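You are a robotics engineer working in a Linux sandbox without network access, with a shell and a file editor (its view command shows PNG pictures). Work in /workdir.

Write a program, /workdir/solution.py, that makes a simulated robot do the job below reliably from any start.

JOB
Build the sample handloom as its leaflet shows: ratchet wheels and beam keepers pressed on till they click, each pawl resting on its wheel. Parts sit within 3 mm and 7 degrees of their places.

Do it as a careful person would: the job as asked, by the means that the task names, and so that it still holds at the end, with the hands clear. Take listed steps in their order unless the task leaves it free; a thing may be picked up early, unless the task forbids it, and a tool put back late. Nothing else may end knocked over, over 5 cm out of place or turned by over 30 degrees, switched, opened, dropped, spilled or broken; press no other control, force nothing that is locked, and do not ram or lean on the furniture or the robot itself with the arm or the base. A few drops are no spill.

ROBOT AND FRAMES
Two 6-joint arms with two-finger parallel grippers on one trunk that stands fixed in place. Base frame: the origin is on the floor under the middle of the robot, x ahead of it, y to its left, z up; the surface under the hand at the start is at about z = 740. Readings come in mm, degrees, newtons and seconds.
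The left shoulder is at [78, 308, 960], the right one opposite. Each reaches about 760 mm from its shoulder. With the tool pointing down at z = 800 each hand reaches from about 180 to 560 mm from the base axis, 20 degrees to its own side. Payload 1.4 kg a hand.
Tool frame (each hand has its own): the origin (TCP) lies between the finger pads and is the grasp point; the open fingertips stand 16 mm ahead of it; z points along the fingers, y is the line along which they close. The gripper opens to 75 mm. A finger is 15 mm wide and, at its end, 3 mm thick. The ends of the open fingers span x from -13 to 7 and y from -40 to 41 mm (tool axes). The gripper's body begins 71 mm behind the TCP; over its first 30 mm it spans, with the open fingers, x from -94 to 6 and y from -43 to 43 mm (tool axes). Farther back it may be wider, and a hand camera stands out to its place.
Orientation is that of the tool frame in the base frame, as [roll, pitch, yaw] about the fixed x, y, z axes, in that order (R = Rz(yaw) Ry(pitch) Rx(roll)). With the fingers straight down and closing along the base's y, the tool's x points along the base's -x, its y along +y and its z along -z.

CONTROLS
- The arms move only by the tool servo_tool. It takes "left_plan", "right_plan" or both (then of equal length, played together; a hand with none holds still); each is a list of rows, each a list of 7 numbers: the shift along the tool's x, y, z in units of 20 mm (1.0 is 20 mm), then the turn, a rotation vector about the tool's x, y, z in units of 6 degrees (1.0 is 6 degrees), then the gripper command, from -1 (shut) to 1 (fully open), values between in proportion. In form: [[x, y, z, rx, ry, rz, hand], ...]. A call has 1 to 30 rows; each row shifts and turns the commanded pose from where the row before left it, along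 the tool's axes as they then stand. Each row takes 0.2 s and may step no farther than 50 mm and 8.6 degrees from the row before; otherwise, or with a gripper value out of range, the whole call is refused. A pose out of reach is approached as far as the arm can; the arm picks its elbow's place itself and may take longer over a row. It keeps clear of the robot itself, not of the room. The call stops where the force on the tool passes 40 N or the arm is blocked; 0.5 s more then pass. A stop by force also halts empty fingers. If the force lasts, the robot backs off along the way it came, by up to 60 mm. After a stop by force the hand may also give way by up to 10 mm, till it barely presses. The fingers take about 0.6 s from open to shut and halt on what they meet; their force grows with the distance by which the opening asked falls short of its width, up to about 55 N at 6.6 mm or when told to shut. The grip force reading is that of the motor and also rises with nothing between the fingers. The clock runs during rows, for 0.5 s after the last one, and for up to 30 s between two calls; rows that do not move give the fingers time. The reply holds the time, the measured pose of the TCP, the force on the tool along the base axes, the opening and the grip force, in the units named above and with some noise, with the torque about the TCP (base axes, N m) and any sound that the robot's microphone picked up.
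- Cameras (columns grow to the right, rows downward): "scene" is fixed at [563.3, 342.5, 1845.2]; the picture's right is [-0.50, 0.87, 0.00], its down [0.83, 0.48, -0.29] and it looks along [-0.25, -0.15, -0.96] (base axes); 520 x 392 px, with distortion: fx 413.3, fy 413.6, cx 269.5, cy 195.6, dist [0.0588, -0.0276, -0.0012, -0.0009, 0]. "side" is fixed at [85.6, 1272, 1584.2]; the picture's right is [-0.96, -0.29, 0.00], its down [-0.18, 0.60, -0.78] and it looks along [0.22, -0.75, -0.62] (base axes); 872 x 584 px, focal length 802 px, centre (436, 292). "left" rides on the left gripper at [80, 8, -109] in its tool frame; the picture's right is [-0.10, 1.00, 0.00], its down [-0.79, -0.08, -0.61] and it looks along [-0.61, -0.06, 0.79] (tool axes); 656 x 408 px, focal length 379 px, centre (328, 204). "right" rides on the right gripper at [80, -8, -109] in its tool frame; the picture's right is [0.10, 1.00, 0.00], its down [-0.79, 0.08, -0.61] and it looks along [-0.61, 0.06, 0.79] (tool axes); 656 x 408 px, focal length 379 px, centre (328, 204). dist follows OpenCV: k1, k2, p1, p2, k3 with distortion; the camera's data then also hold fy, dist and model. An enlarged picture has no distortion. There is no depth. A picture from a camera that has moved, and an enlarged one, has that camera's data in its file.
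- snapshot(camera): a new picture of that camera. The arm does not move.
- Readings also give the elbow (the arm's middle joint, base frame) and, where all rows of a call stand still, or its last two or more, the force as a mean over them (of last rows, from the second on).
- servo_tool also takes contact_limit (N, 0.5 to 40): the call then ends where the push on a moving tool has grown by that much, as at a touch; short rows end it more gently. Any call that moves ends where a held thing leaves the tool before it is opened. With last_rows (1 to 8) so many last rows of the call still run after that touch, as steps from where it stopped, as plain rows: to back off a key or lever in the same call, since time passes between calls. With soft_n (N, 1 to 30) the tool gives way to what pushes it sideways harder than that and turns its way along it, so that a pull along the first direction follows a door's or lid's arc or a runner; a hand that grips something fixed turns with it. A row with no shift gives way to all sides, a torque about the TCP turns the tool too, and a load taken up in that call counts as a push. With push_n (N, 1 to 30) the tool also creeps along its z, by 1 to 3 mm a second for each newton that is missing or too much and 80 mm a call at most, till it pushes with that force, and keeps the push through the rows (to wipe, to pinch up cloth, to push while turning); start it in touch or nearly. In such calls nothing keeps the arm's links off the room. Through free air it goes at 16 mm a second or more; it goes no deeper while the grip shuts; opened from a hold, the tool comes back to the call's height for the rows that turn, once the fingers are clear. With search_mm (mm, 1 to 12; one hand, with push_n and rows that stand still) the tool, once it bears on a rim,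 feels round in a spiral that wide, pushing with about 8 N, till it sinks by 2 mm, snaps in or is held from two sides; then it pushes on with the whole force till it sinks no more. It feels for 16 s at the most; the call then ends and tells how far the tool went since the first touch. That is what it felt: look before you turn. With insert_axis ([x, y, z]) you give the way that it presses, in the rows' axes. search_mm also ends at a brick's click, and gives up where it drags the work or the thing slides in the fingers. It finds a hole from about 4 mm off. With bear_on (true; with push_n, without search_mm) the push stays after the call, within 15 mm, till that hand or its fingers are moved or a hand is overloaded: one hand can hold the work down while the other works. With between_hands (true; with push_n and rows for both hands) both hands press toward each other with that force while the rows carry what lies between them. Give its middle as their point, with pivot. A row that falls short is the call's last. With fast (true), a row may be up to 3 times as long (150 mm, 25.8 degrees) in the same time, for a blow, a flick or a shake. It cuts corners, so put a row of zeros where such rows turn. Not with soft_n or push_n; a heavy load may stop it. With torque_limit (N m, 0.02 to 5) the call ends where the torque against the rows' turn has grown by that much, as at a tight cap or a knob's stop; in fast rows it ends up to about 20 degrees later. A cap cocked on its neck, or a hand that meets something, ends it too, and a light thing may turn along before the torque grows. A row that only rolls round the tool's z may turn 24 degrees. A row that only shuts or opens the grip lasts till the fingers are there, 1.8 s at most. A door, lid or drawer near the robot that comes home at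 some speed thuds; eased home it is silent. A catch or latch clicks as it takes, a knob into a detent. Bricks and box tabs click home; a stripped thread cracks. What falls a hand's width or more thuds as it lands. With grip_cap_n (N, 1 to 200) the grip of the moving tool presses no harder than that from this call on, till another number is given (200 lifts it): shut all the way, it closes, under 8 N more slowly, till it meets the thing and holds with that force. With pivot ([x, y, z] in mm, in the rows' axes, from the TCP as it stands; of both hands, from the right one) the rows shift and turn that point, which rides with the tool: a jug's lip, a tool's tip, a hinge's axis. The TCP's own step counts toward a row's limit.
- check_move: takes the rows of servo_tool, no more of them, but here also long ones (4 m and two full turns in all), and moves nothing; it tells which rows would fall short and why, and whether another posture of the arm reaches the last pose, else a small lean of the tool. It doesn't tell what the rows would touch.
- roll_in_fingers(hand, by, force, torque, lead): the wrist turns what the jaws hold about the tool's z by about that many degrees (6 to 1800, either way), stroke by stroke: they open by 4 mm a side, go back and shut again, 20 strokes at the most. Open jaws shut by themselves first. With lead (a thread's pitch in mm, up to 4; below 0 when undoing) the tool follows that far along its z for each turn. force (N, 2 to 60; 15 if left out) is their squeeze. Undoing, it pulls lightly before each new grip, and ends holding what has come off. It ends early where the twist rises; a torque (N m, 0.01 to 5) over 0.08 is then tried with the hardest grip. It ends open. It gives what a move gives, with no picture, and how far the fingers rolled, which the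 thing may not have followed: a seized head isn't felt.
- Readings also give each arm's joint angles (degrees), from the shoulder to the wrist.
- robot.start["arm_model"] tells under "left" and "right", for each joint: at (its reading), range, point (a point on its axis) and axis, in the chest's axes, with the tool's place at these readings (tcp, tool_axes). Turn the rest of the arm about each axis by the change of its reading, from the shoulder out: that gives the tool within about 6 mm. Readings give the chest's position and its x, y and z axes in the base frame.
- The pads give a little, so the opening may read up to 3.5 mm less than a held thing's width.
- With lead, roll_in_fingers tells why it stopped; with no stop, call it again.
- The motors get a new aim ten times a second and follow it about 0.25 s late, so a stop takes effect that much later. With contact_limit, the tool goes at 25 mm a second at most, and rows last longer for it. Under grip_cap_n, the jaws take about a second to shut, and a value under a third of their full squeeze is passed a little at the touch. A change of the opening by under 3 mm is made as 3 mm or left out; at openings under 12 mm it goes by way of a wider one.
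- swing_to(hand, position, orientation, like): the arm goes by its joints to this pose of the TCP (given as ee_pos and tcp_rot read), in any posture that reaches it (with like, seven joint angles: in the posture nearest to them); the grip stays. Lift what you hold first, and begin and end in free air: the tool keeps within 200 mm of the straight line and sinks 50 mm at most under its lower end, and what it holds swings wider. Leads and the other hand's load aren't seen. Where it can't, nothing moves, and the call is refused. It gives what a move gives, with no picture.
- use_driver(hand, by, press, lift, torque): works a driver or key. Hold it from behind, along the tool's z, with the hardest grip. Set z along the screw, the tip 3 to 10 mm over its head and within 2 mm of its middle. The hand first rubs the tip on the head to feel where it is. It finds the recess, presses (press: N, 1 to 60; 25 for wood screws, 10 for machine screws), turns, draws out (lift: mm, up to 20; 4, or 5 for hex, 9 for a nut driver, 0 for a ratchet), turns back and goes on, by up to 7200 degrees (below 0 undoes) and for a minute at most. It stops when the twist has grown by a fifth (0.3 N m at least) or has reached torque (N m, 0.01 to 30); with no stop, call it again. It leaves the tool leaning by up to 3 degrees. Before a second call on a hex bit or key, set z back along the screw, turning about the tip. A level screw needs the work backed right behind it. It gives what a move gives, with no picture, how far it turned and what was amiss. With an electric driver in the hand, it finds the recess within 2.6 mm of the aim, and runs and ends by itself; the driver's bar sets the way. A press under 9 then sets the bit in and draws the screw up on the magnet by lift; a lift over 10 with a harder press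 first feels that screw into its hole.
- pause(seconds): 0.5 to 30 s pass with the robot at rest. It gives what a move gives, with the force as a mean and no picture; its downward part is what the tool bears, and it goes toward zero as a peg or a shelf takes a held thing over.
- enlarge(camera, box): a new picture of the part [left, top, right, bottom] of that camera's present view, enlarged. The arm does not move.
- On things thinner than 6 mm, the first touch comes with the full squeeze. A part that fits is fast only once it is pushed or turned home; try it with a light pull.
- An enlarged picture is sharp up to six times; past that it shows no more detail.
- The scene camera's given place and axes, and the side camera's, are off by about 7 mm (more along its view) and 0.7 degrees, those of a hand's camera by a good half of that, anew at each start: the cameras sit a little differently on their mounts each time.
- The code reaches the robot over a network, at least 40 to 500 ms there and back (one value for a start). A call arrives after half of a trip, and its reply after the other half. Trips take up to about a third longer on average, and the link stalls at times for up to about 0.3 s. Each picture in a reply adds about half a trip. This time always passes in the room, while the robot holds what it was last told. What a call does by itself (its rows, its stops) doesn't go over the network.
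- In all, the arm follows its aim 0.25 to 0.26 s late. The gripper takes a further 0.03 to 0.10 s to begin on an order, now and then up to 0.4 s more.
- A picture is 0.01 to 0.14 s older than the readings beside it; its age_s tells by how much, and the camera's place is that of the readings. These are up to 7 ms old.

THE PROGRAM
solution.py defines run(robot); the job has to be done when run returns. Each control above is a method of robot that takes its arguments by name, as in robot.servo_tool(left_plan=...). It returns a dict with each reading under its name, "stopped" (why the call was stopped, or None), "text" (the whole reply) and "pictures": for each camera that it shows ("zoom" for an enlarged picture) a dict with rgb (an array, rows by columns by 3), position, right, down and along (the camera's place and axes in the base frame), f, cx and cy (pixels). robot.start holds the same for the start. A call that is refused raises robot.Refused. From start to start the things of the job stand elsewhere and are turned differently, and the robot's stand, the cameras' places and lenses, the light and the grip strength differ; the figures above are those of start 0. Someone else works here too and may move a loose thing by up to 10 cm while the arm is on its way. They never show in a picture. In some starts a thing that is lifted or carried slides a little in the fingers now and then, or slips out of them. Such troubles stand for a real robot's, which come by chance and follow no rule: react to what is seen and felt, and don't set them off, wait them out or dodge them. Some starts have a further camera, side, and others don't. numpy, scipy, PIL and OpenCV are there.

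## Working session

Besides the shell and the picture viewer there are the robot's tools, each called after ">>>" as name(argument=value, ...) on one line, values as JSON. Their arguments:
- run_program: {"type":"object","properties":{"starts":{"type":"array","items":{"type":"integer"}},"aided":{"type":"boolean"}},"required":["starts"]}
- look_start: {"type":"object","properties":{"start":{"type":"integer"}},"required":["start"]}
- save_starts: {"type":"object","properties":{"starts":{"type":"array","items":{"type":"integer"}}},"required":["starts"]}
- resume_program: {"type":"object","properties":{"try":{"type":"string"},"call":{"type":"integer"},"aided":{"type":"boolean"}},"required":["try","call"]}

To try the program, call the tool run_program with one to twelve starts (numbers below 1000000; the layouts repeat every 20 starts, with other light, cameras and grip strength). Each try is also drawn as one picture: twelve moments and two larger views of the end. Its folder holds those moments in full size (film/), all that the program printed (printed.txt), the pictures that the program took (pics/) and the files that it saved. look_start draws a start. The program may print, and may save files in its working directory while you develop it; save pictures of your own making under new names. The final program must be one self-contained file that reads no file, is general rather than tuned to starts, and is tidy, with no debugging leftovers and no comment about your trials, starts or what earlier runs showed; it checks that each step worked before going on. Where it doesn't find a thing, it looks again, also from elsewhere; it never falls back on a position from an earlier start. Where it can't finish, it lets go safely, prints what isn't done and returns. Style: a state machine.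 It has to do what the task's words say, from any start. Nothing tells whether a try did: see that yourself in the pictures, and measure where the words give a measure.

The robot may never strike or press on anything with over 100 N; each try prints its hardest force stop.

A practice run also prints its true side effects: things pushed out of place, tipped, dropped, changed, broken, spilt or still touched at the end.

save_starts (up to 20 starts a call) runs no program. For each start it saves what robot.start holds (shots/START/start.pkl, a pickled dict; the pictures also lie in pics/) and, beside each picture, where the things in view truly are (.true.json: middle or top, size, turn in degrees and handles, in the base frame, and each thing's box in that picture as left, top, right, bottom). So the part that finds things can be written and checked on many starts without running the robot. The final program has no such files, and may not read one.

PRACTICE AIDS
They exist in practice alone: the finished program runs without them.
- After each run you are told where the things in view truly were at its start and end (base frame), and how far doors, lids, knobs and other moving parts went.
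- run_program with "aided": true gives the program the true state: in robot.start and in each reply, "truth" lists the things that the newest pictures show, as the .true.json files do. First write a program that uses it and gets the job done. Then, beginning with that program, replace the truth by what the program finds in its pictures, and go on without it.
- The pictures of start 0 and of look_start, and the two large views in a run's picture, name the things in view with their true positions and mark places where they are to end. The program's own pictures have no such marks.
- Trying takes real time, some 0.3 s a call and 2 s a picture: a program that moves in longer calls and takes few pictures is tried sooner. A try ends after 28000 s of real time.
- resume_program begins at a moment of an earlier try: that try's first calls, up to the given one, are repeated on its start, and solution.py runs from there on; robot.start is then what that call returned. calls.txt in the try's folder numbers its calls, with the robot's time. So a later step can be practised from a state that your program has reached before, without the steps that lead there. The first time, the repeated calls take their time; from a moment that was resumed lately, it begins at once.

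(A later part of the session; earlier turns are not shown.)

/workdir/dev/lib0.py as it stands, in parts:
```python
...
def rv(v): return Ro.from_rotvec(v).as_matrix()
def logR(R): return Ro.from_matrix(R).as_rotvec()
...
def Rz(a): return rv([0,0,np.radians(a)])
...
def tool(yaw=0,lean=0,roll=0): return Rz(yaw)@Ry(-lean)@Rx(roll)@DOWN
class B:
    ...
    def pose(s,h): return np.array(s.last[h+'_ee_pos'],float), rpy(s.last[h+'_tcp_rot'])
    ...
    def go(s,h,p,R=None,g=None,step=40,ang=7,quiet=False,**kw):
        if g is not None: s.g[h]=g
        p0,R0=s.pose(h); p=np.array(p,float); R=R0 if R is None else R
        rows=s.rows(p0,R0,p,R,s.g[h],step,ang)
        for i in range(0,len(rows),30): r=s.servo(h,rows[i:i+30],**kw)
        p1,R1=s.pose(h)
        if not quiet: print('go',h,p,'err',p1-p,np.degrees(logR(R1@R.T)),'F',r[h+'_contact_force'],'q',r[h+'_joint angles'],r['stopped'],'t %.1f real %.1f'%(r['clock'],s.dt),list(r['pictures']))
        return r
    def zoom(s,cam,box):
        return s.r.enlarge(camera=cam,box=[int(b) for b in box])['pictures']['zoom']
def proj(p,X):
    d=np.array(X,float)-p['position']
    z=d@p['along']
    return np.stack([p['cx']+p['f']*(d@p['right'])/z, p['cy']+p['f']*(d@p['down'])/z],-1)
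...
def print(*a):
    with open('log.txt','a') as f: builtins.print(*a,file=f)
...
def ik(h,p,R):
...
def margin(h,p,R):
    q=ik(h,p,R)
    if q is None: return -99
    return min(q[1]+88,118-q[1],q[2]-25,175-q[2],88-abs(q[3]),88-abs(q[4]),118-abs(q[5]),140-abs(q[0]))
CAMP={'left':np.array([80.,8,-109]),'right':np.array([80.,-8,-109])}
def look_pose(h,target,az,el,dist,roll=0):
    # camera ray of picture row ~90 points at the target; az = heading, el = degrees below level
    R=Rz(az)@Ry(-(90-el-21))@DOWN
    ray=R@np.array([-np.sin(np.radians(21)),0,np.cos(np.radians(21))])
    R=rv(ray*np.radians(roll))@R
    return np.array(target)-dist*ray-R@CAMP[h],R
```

View /workdir/v/a.png

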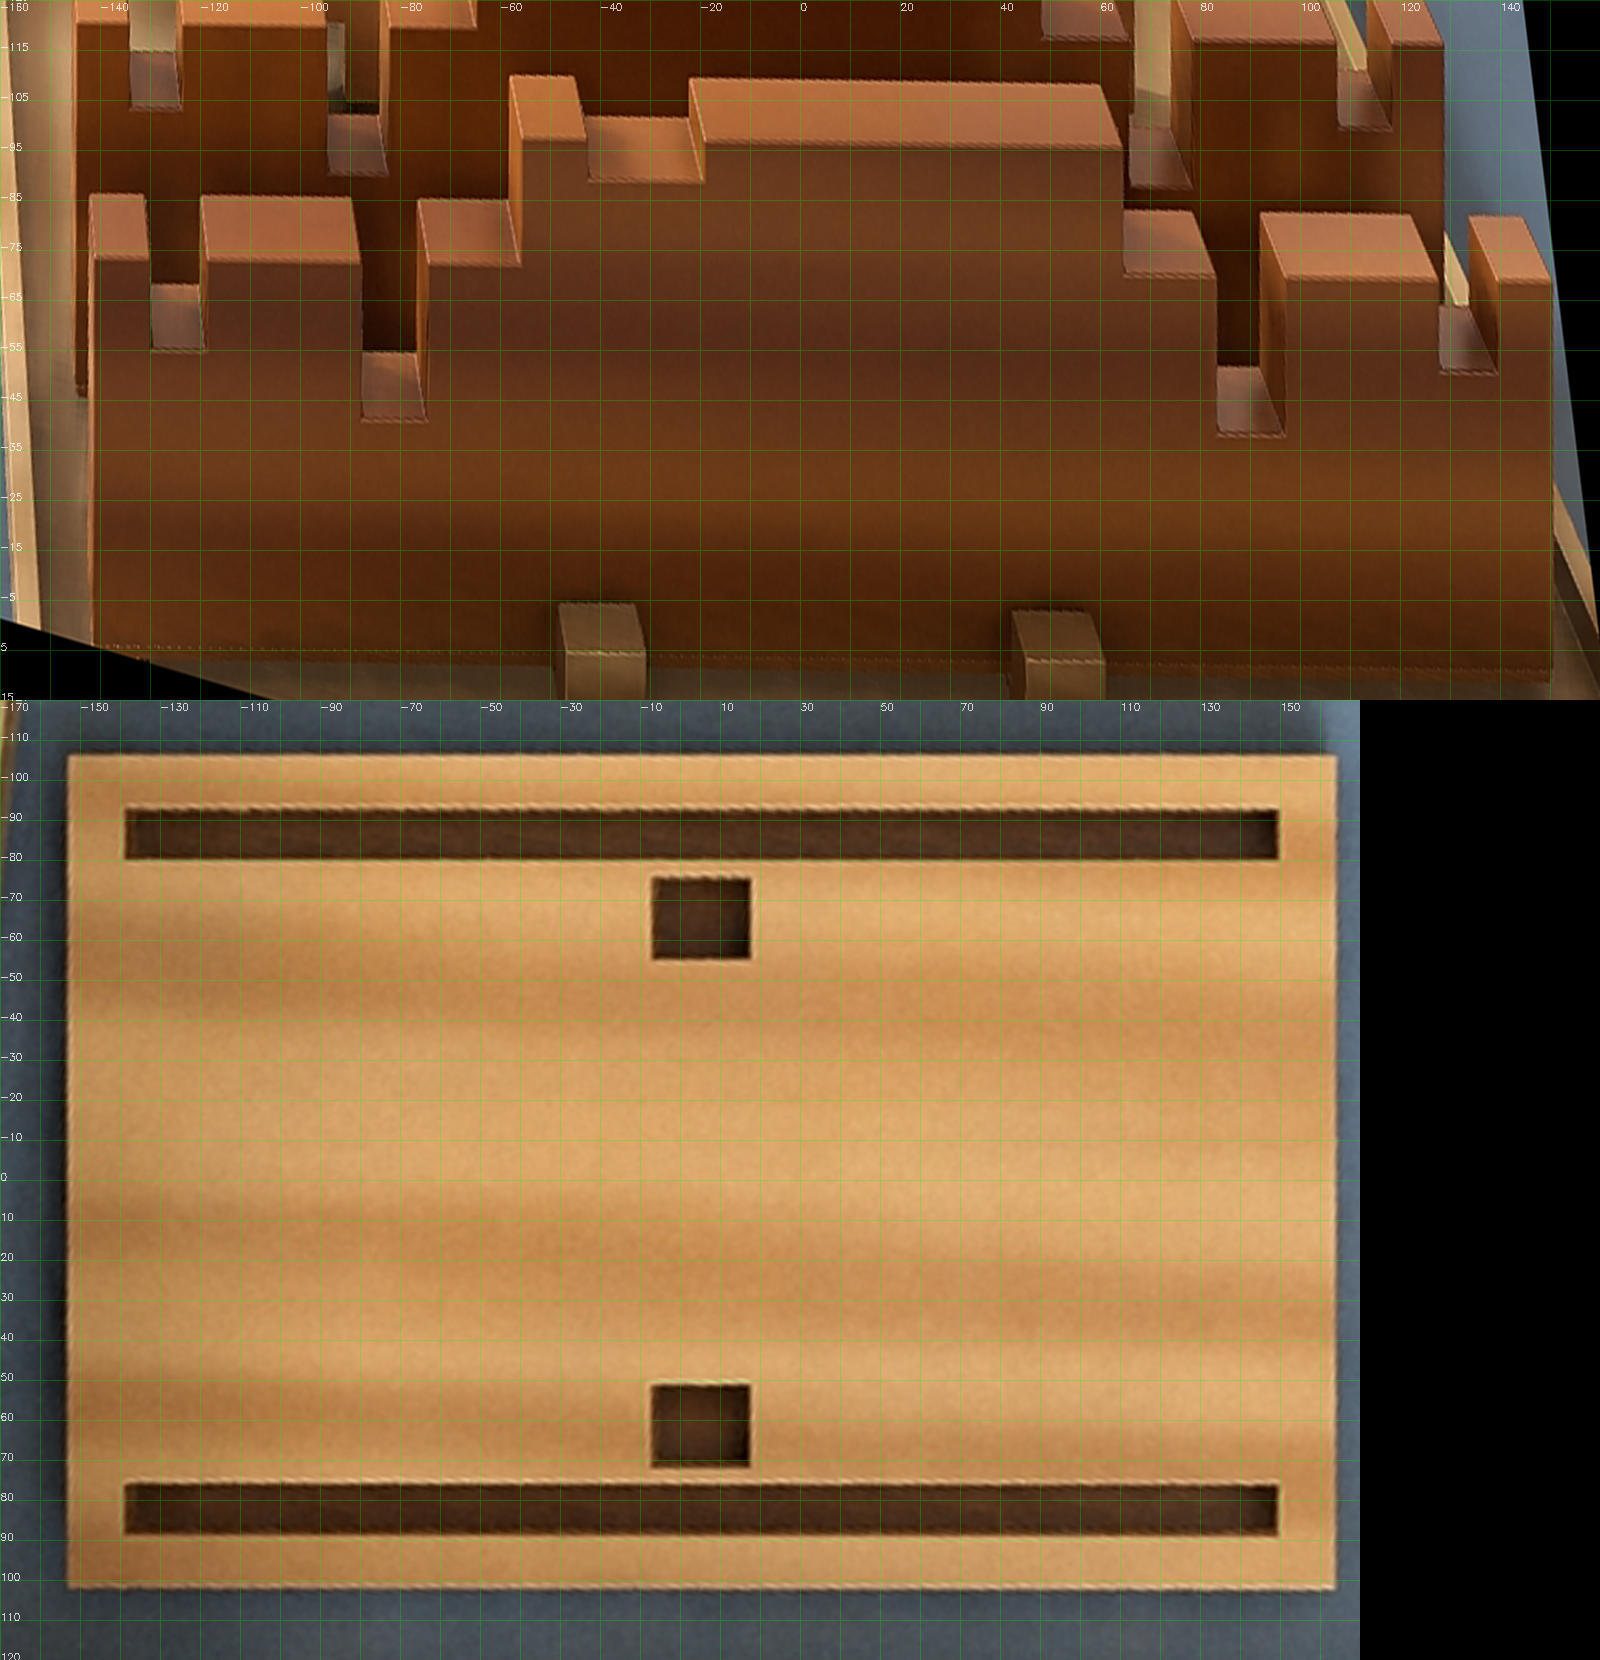

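View /workdir/v/b.png

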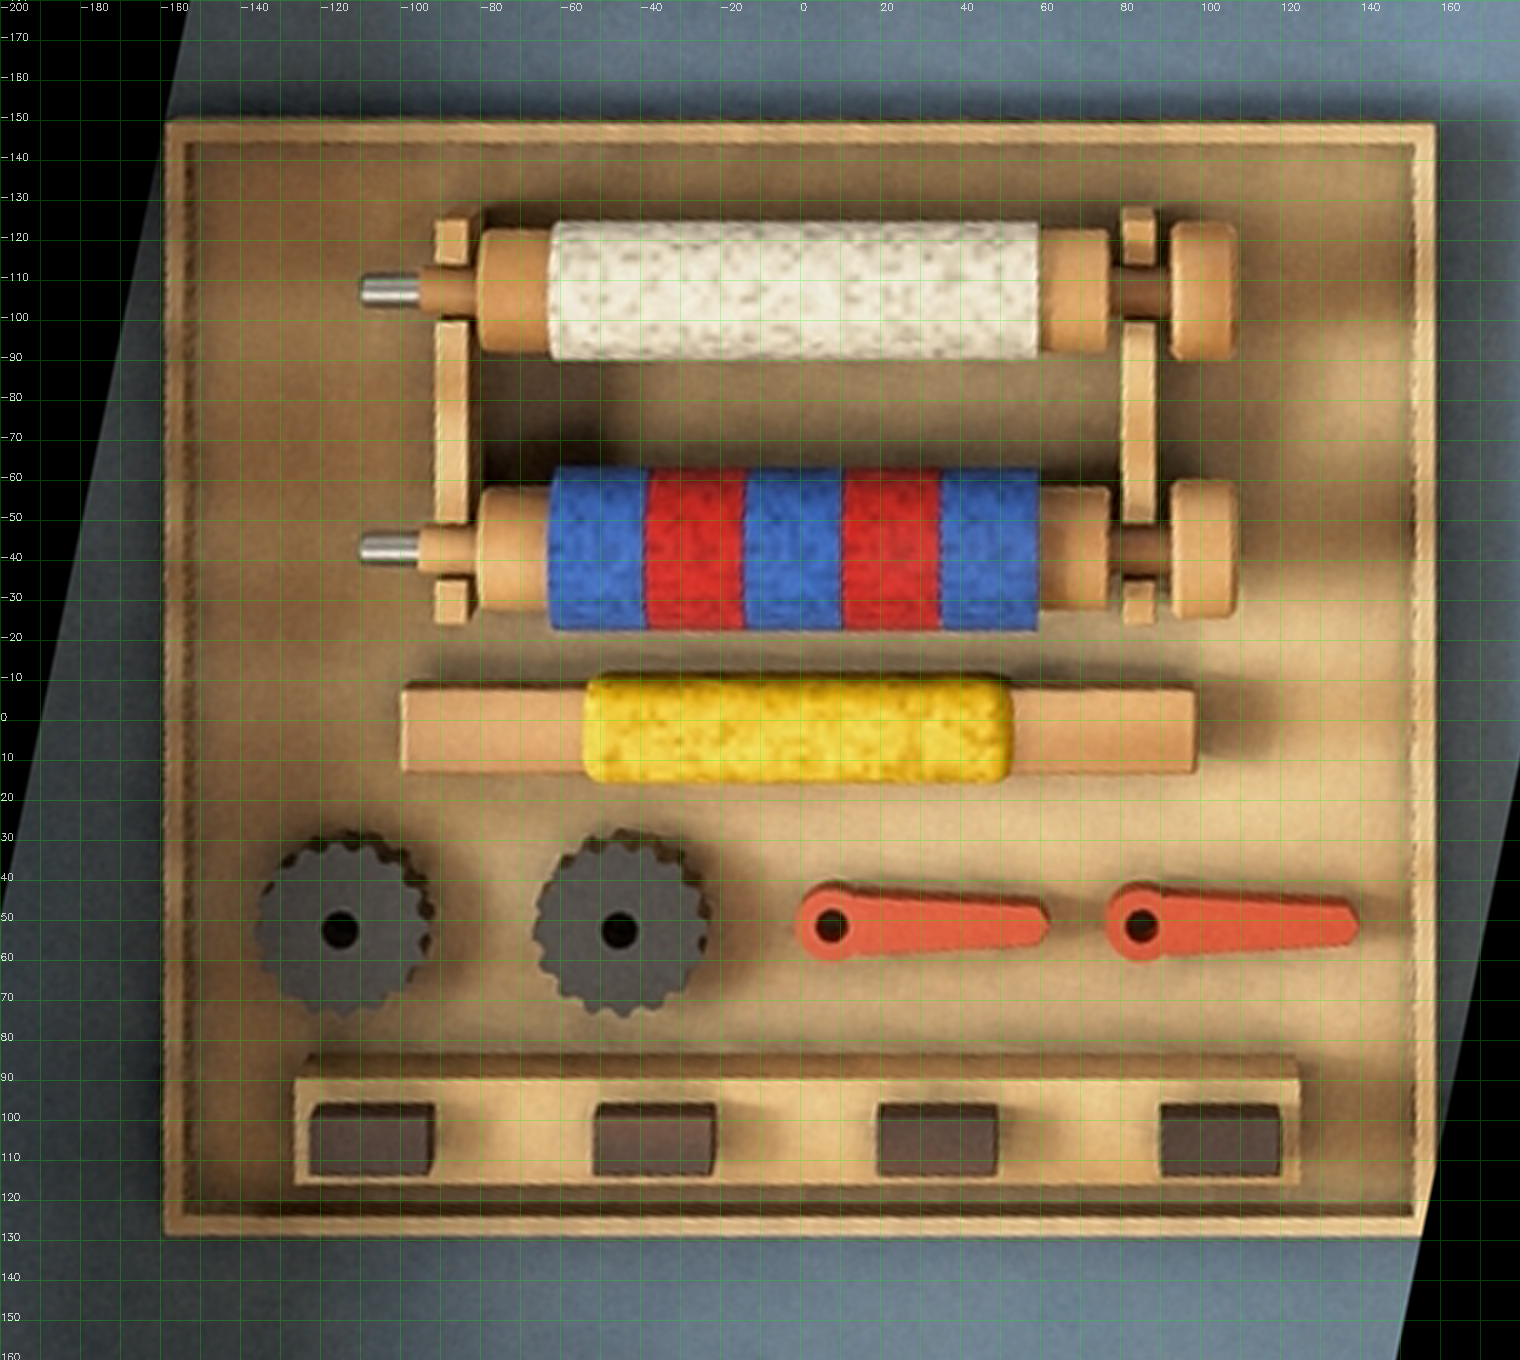

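```bash
cd /workdir; cat >> dev/lib0.py <<'E'
REC=[]
def rec(b,h,pic,tag=''):
    p={k:v for k,v in pic.items()}
    REC.append(dict(pic=p,hand=h,tag=tag,read={k:v for k,v in b.last.items() if k not in('pictures','text','truth','arm_model')}))
def dump(): pickle.dump(REC,open('rec.pkl','wb'))
def zoom_on(b,cam,pic,c,mm):
    H,W=pic['rgb'].shape[:2]; c=np.array(c,float)
    uv=proj(pic,c); w=min(W,mm*pic['f']/((c-pic['position'])@pic['along'])); h=w*H/W
    u=np.clip(uv[0]-w/2,0,W-w); v=np.clip(uv[1]-h/2,0,H-h)
    return b.zoom(cam,[u,v,u+w,v+h])
E
cat > dev/e4.py <<'E'
def run(robot):
    b=B(robot); S=robot.start['pictures']
    b.go('right',[250,-450,1100],tool(-30,20))
    P=np.array([380,480,1130.])
    v=S['side']['position']-P; v/=np.linalg.norm(v)
    def frame(x,z):
        x=x/np.linalg.norm(x); z=z-x*(z@x); z/=np.linalg.norm(z); return np.array([x,np.cross(z,x),z]).T
    z0=np.array([1,0,0.])-v*v[0]; z0/=np.linalg.norm(z0)
    y=v; R0=np.array([np.cross(y,z0),y,z0]).T
    for a,g in ((0,1),(0,-1),(45,1),(90,1),(90,-1),(135,1),(-45,1)):
        R=R0@Rz(a); print(a,margin('left',P,R),ik('left',P,R))
        if margin('left',P,R)<0: continue
        b.go('left',P,R,g); robot.pause(seconds=1); b.last=robot.pause(seconds=.5)
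        rec(b,'side',zoom_on(b,'side',S['side'],P-R[:,2]*45-R[:,0]*20,220),'grip')
        rec(b,'side',zoom_on(b,'side',S['side'],P-R[:,2]*100-R[:,0]*20,480),'gripwide')
        rec(b,'scene',zoom_on(b,'scene',S['scene'],P-R[:,2]*70-R[:,0]*20,330),'grip')
    b.go('left',P,R0,1)
    b.go('left',[380,350,1000],tool(0,10))
    for g in (1,0,-0.5,-1):
        b.go('left',[380,350,1000],tool(0,10),g); robot.pause(seconds=1); b.last=robot.pause(seconds=.5)
        rec(b,'left',robot.snapshot(camera='left')['pictures']['left'],'fingers')
    b.g['left']=1
    base=np.array([345,172,762.])
    rng=np.random.default_rng(1)
    for h in ('left','right'):
        n=0
        while n<26:
            tg=base+[rng.uniform(-60,60),rng.uniform(-90,90),0]
            p,R=look_pose(h,tg,rng.uniform(-110,110),rng.uniform(35,85),rng.uniform(290,420),rng.uniform(-25,25))
            if margin(h,p,R)<6 or p[2]<930 or (p+R@CAMP[h])[0]<190 or p[0]>500: continue
            q=ik(h,p,R); q0=ik(h,*b.pose(h))
            if abs(q[5]-q0[5])>120: continue
            p0,R0=b.pose(h)
            if min(margin(h,p0+(p-p0)*s,R0@rv(logR(R0.T@R)*s)) for s in np.linspace(0,1,12))<3: continue
            b.go(h,p,R); b.last=robot.pause(seconds=.5); n+=1
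            rec(b,h,robot.snapshot(camera=h)['pictures'][h],'arm')
            if n in(5,15):
                for d in ([8,0,0],[-8,0,0],[0,8,0],[0,-8,0],[0,0,8],[0,0,-8]):
                    b.go(h,p+np.array(d)*3,R); b.go(h,p,R); b.last=robot.pause(seconds=.5)
                    rec(b,h,robot.snapshot(camera=h)['pictures'][h],'back')
        if h=='left': b.go('left',[330,330,1100],tool(0,20)); b.go('left',[200,520,1100],tool(50,20)); b.go('right',[330,-100,1050],tool(30,20))
    dump()
E
cat dev/lib0.py dev/e4.py > solution.py
```

```text
(no output)
```

>>> run_program(starts=[0])

```text
start 0: the program ran to its end; ended at 287 s after 310 calls; force stops 0; side effects: none; picture: runs/006_start0/film.png
truly, at the start (base frame, mm): loom base middle [345.0, 172.0, 751.0], turned -89.0 degrees; pinned loom side middle [328.0, 560.0, 801.0], turned 3.0 degrees; cross rail middle [330.0, 512.0, 771.0], turned 3.0 degrees; cloth beam middle [358.0, -59.0, 772.0], turned -93.0 degrees; pawl middle [380.0, -223.0, 751.0], turned -3.0 degrees; heddle post middle [215.0, 397.0, 804.0], turned -87.0 degrees; plain loom side middle [325.0, 614.0, 801.0], turned 3.0 degrees; cross rail middle [333.0, 470.0, 771.0], turned 3.0 degrees; warp beam middle [355.0, -123.0, 772.0], turned -93.0 degrees; pawl middle [458.0, -227.0, 751.0], turned -3.0 degrees; heddle post middle [459.0, 411.0, 804.0], turned -87.0 degrees; heddle middle [335.0, 428.0, 794.0], turned 3.0 degrees; sample shuttle middle [352.0, -171.0, 755.0], turned -93.0 degrees; beam keeper middle [201.0, -278.0, 760.0], turned 171.0 degrees; beam keeper middle [312.0, -267.0, 764.0], turned -3.0 degrees; beam keeper middle [356.0, -289.0, 765.0], turned -3.0 degrees
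truly, at the end (base frame, mm): loom base middle [345.0, 172.0, 751.0], turned -89.0 degrees; pinned loom side middle [328.0, 560.0, 801.0], turned 3.0 degrees; cross rail middle [330.0, 512.0, 771.0], turned 3.0 degrees; cloth beam middle [358.0, -59.0, 772.0], turned -93.0 degrees; pawl middle [380.0, -223.0, 751.0], turned -3.0 degrees; heddle post middle [215.0, 397.0, 804.0], turned -87.0 degrees; plain loom side middle [325.0, 614.0, 801.0], turned 3.0 degrees; cross rail middle [333.0, 470.0, 771.0], turned 3.0 degrees; warp beam middle [355.0, -123.0, 772.0], turned -93.0 degrees; pawl middle [458.0, -227.0, 751.0], turned -3.0 degrees; heddle post middle [459.0, 411.0, 804.0], turned -87.0 degrees; heddle middle [335.0, 428.0, 794.0], turned 3.0 degrees; sample shuttle middle [352.0, -171.0, 755.0], turned -93.0 degrees; beam keeper middle [201.0, -278.0, 760.0], turned 171.0 degrees; beam keeper middle [312.0, -267.0, 764.0], turned -3.0 degrees; beam keeper middle [356.0, -289.0, 765.0], turned -3.0 degrees
```

```bash
cd /workdir; d=$(ls -d runs/* | tail -1); grep -v '^go' $d/log.txt; grep -v 'None t' $d/log.txt | grep '^go' | head; python3 - <<E
import pickle,cv2,numpy as np
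R=pickle.load(open('$d/rec.pkl','rb'))
ims=[r['pic']['rgb'][:,:,::-1] for r in R if r['tag']=='grip' and r['hand']=='side']
print(len(ims))
ims=[(255*(i/255.)**0.6).astype(np.uint8) for i in ims]
ims=(ims+[ims[0]*0]*6)[:6]
cv2.imwrite('v/a.png',np.vstack([np.hstack(ims[i:i+2]) for i in (0,2,4)]))
E
```

```text
0 26.845293982977722 [ 35.14 -32.58 148.15 -34.89 -19.28 -25.53]
0 26.845293982977722 [ 35.14 -32.58 148.15 -34.89 -19.28 -25.53]
45 21.455539710327088 [ 28.9  -31.11 153.54 -41.45 -13.12 -71.56]
90 1.543616459907895 [  29.56  -24.32  158.69  -53.41  -13.77 -116.46]
90 1.543616459907895 [  29.56  -24.32  158.69  -53.41  -13.77 -116.46]
135 -42.3402890979672 [  36.24  -16.14  160.08  -63.32  -20.36 -160.34]
-45 29.141283740198304 [ 43.8  -28.91 145.86 -36.89 -27.81  21.05]
6
```

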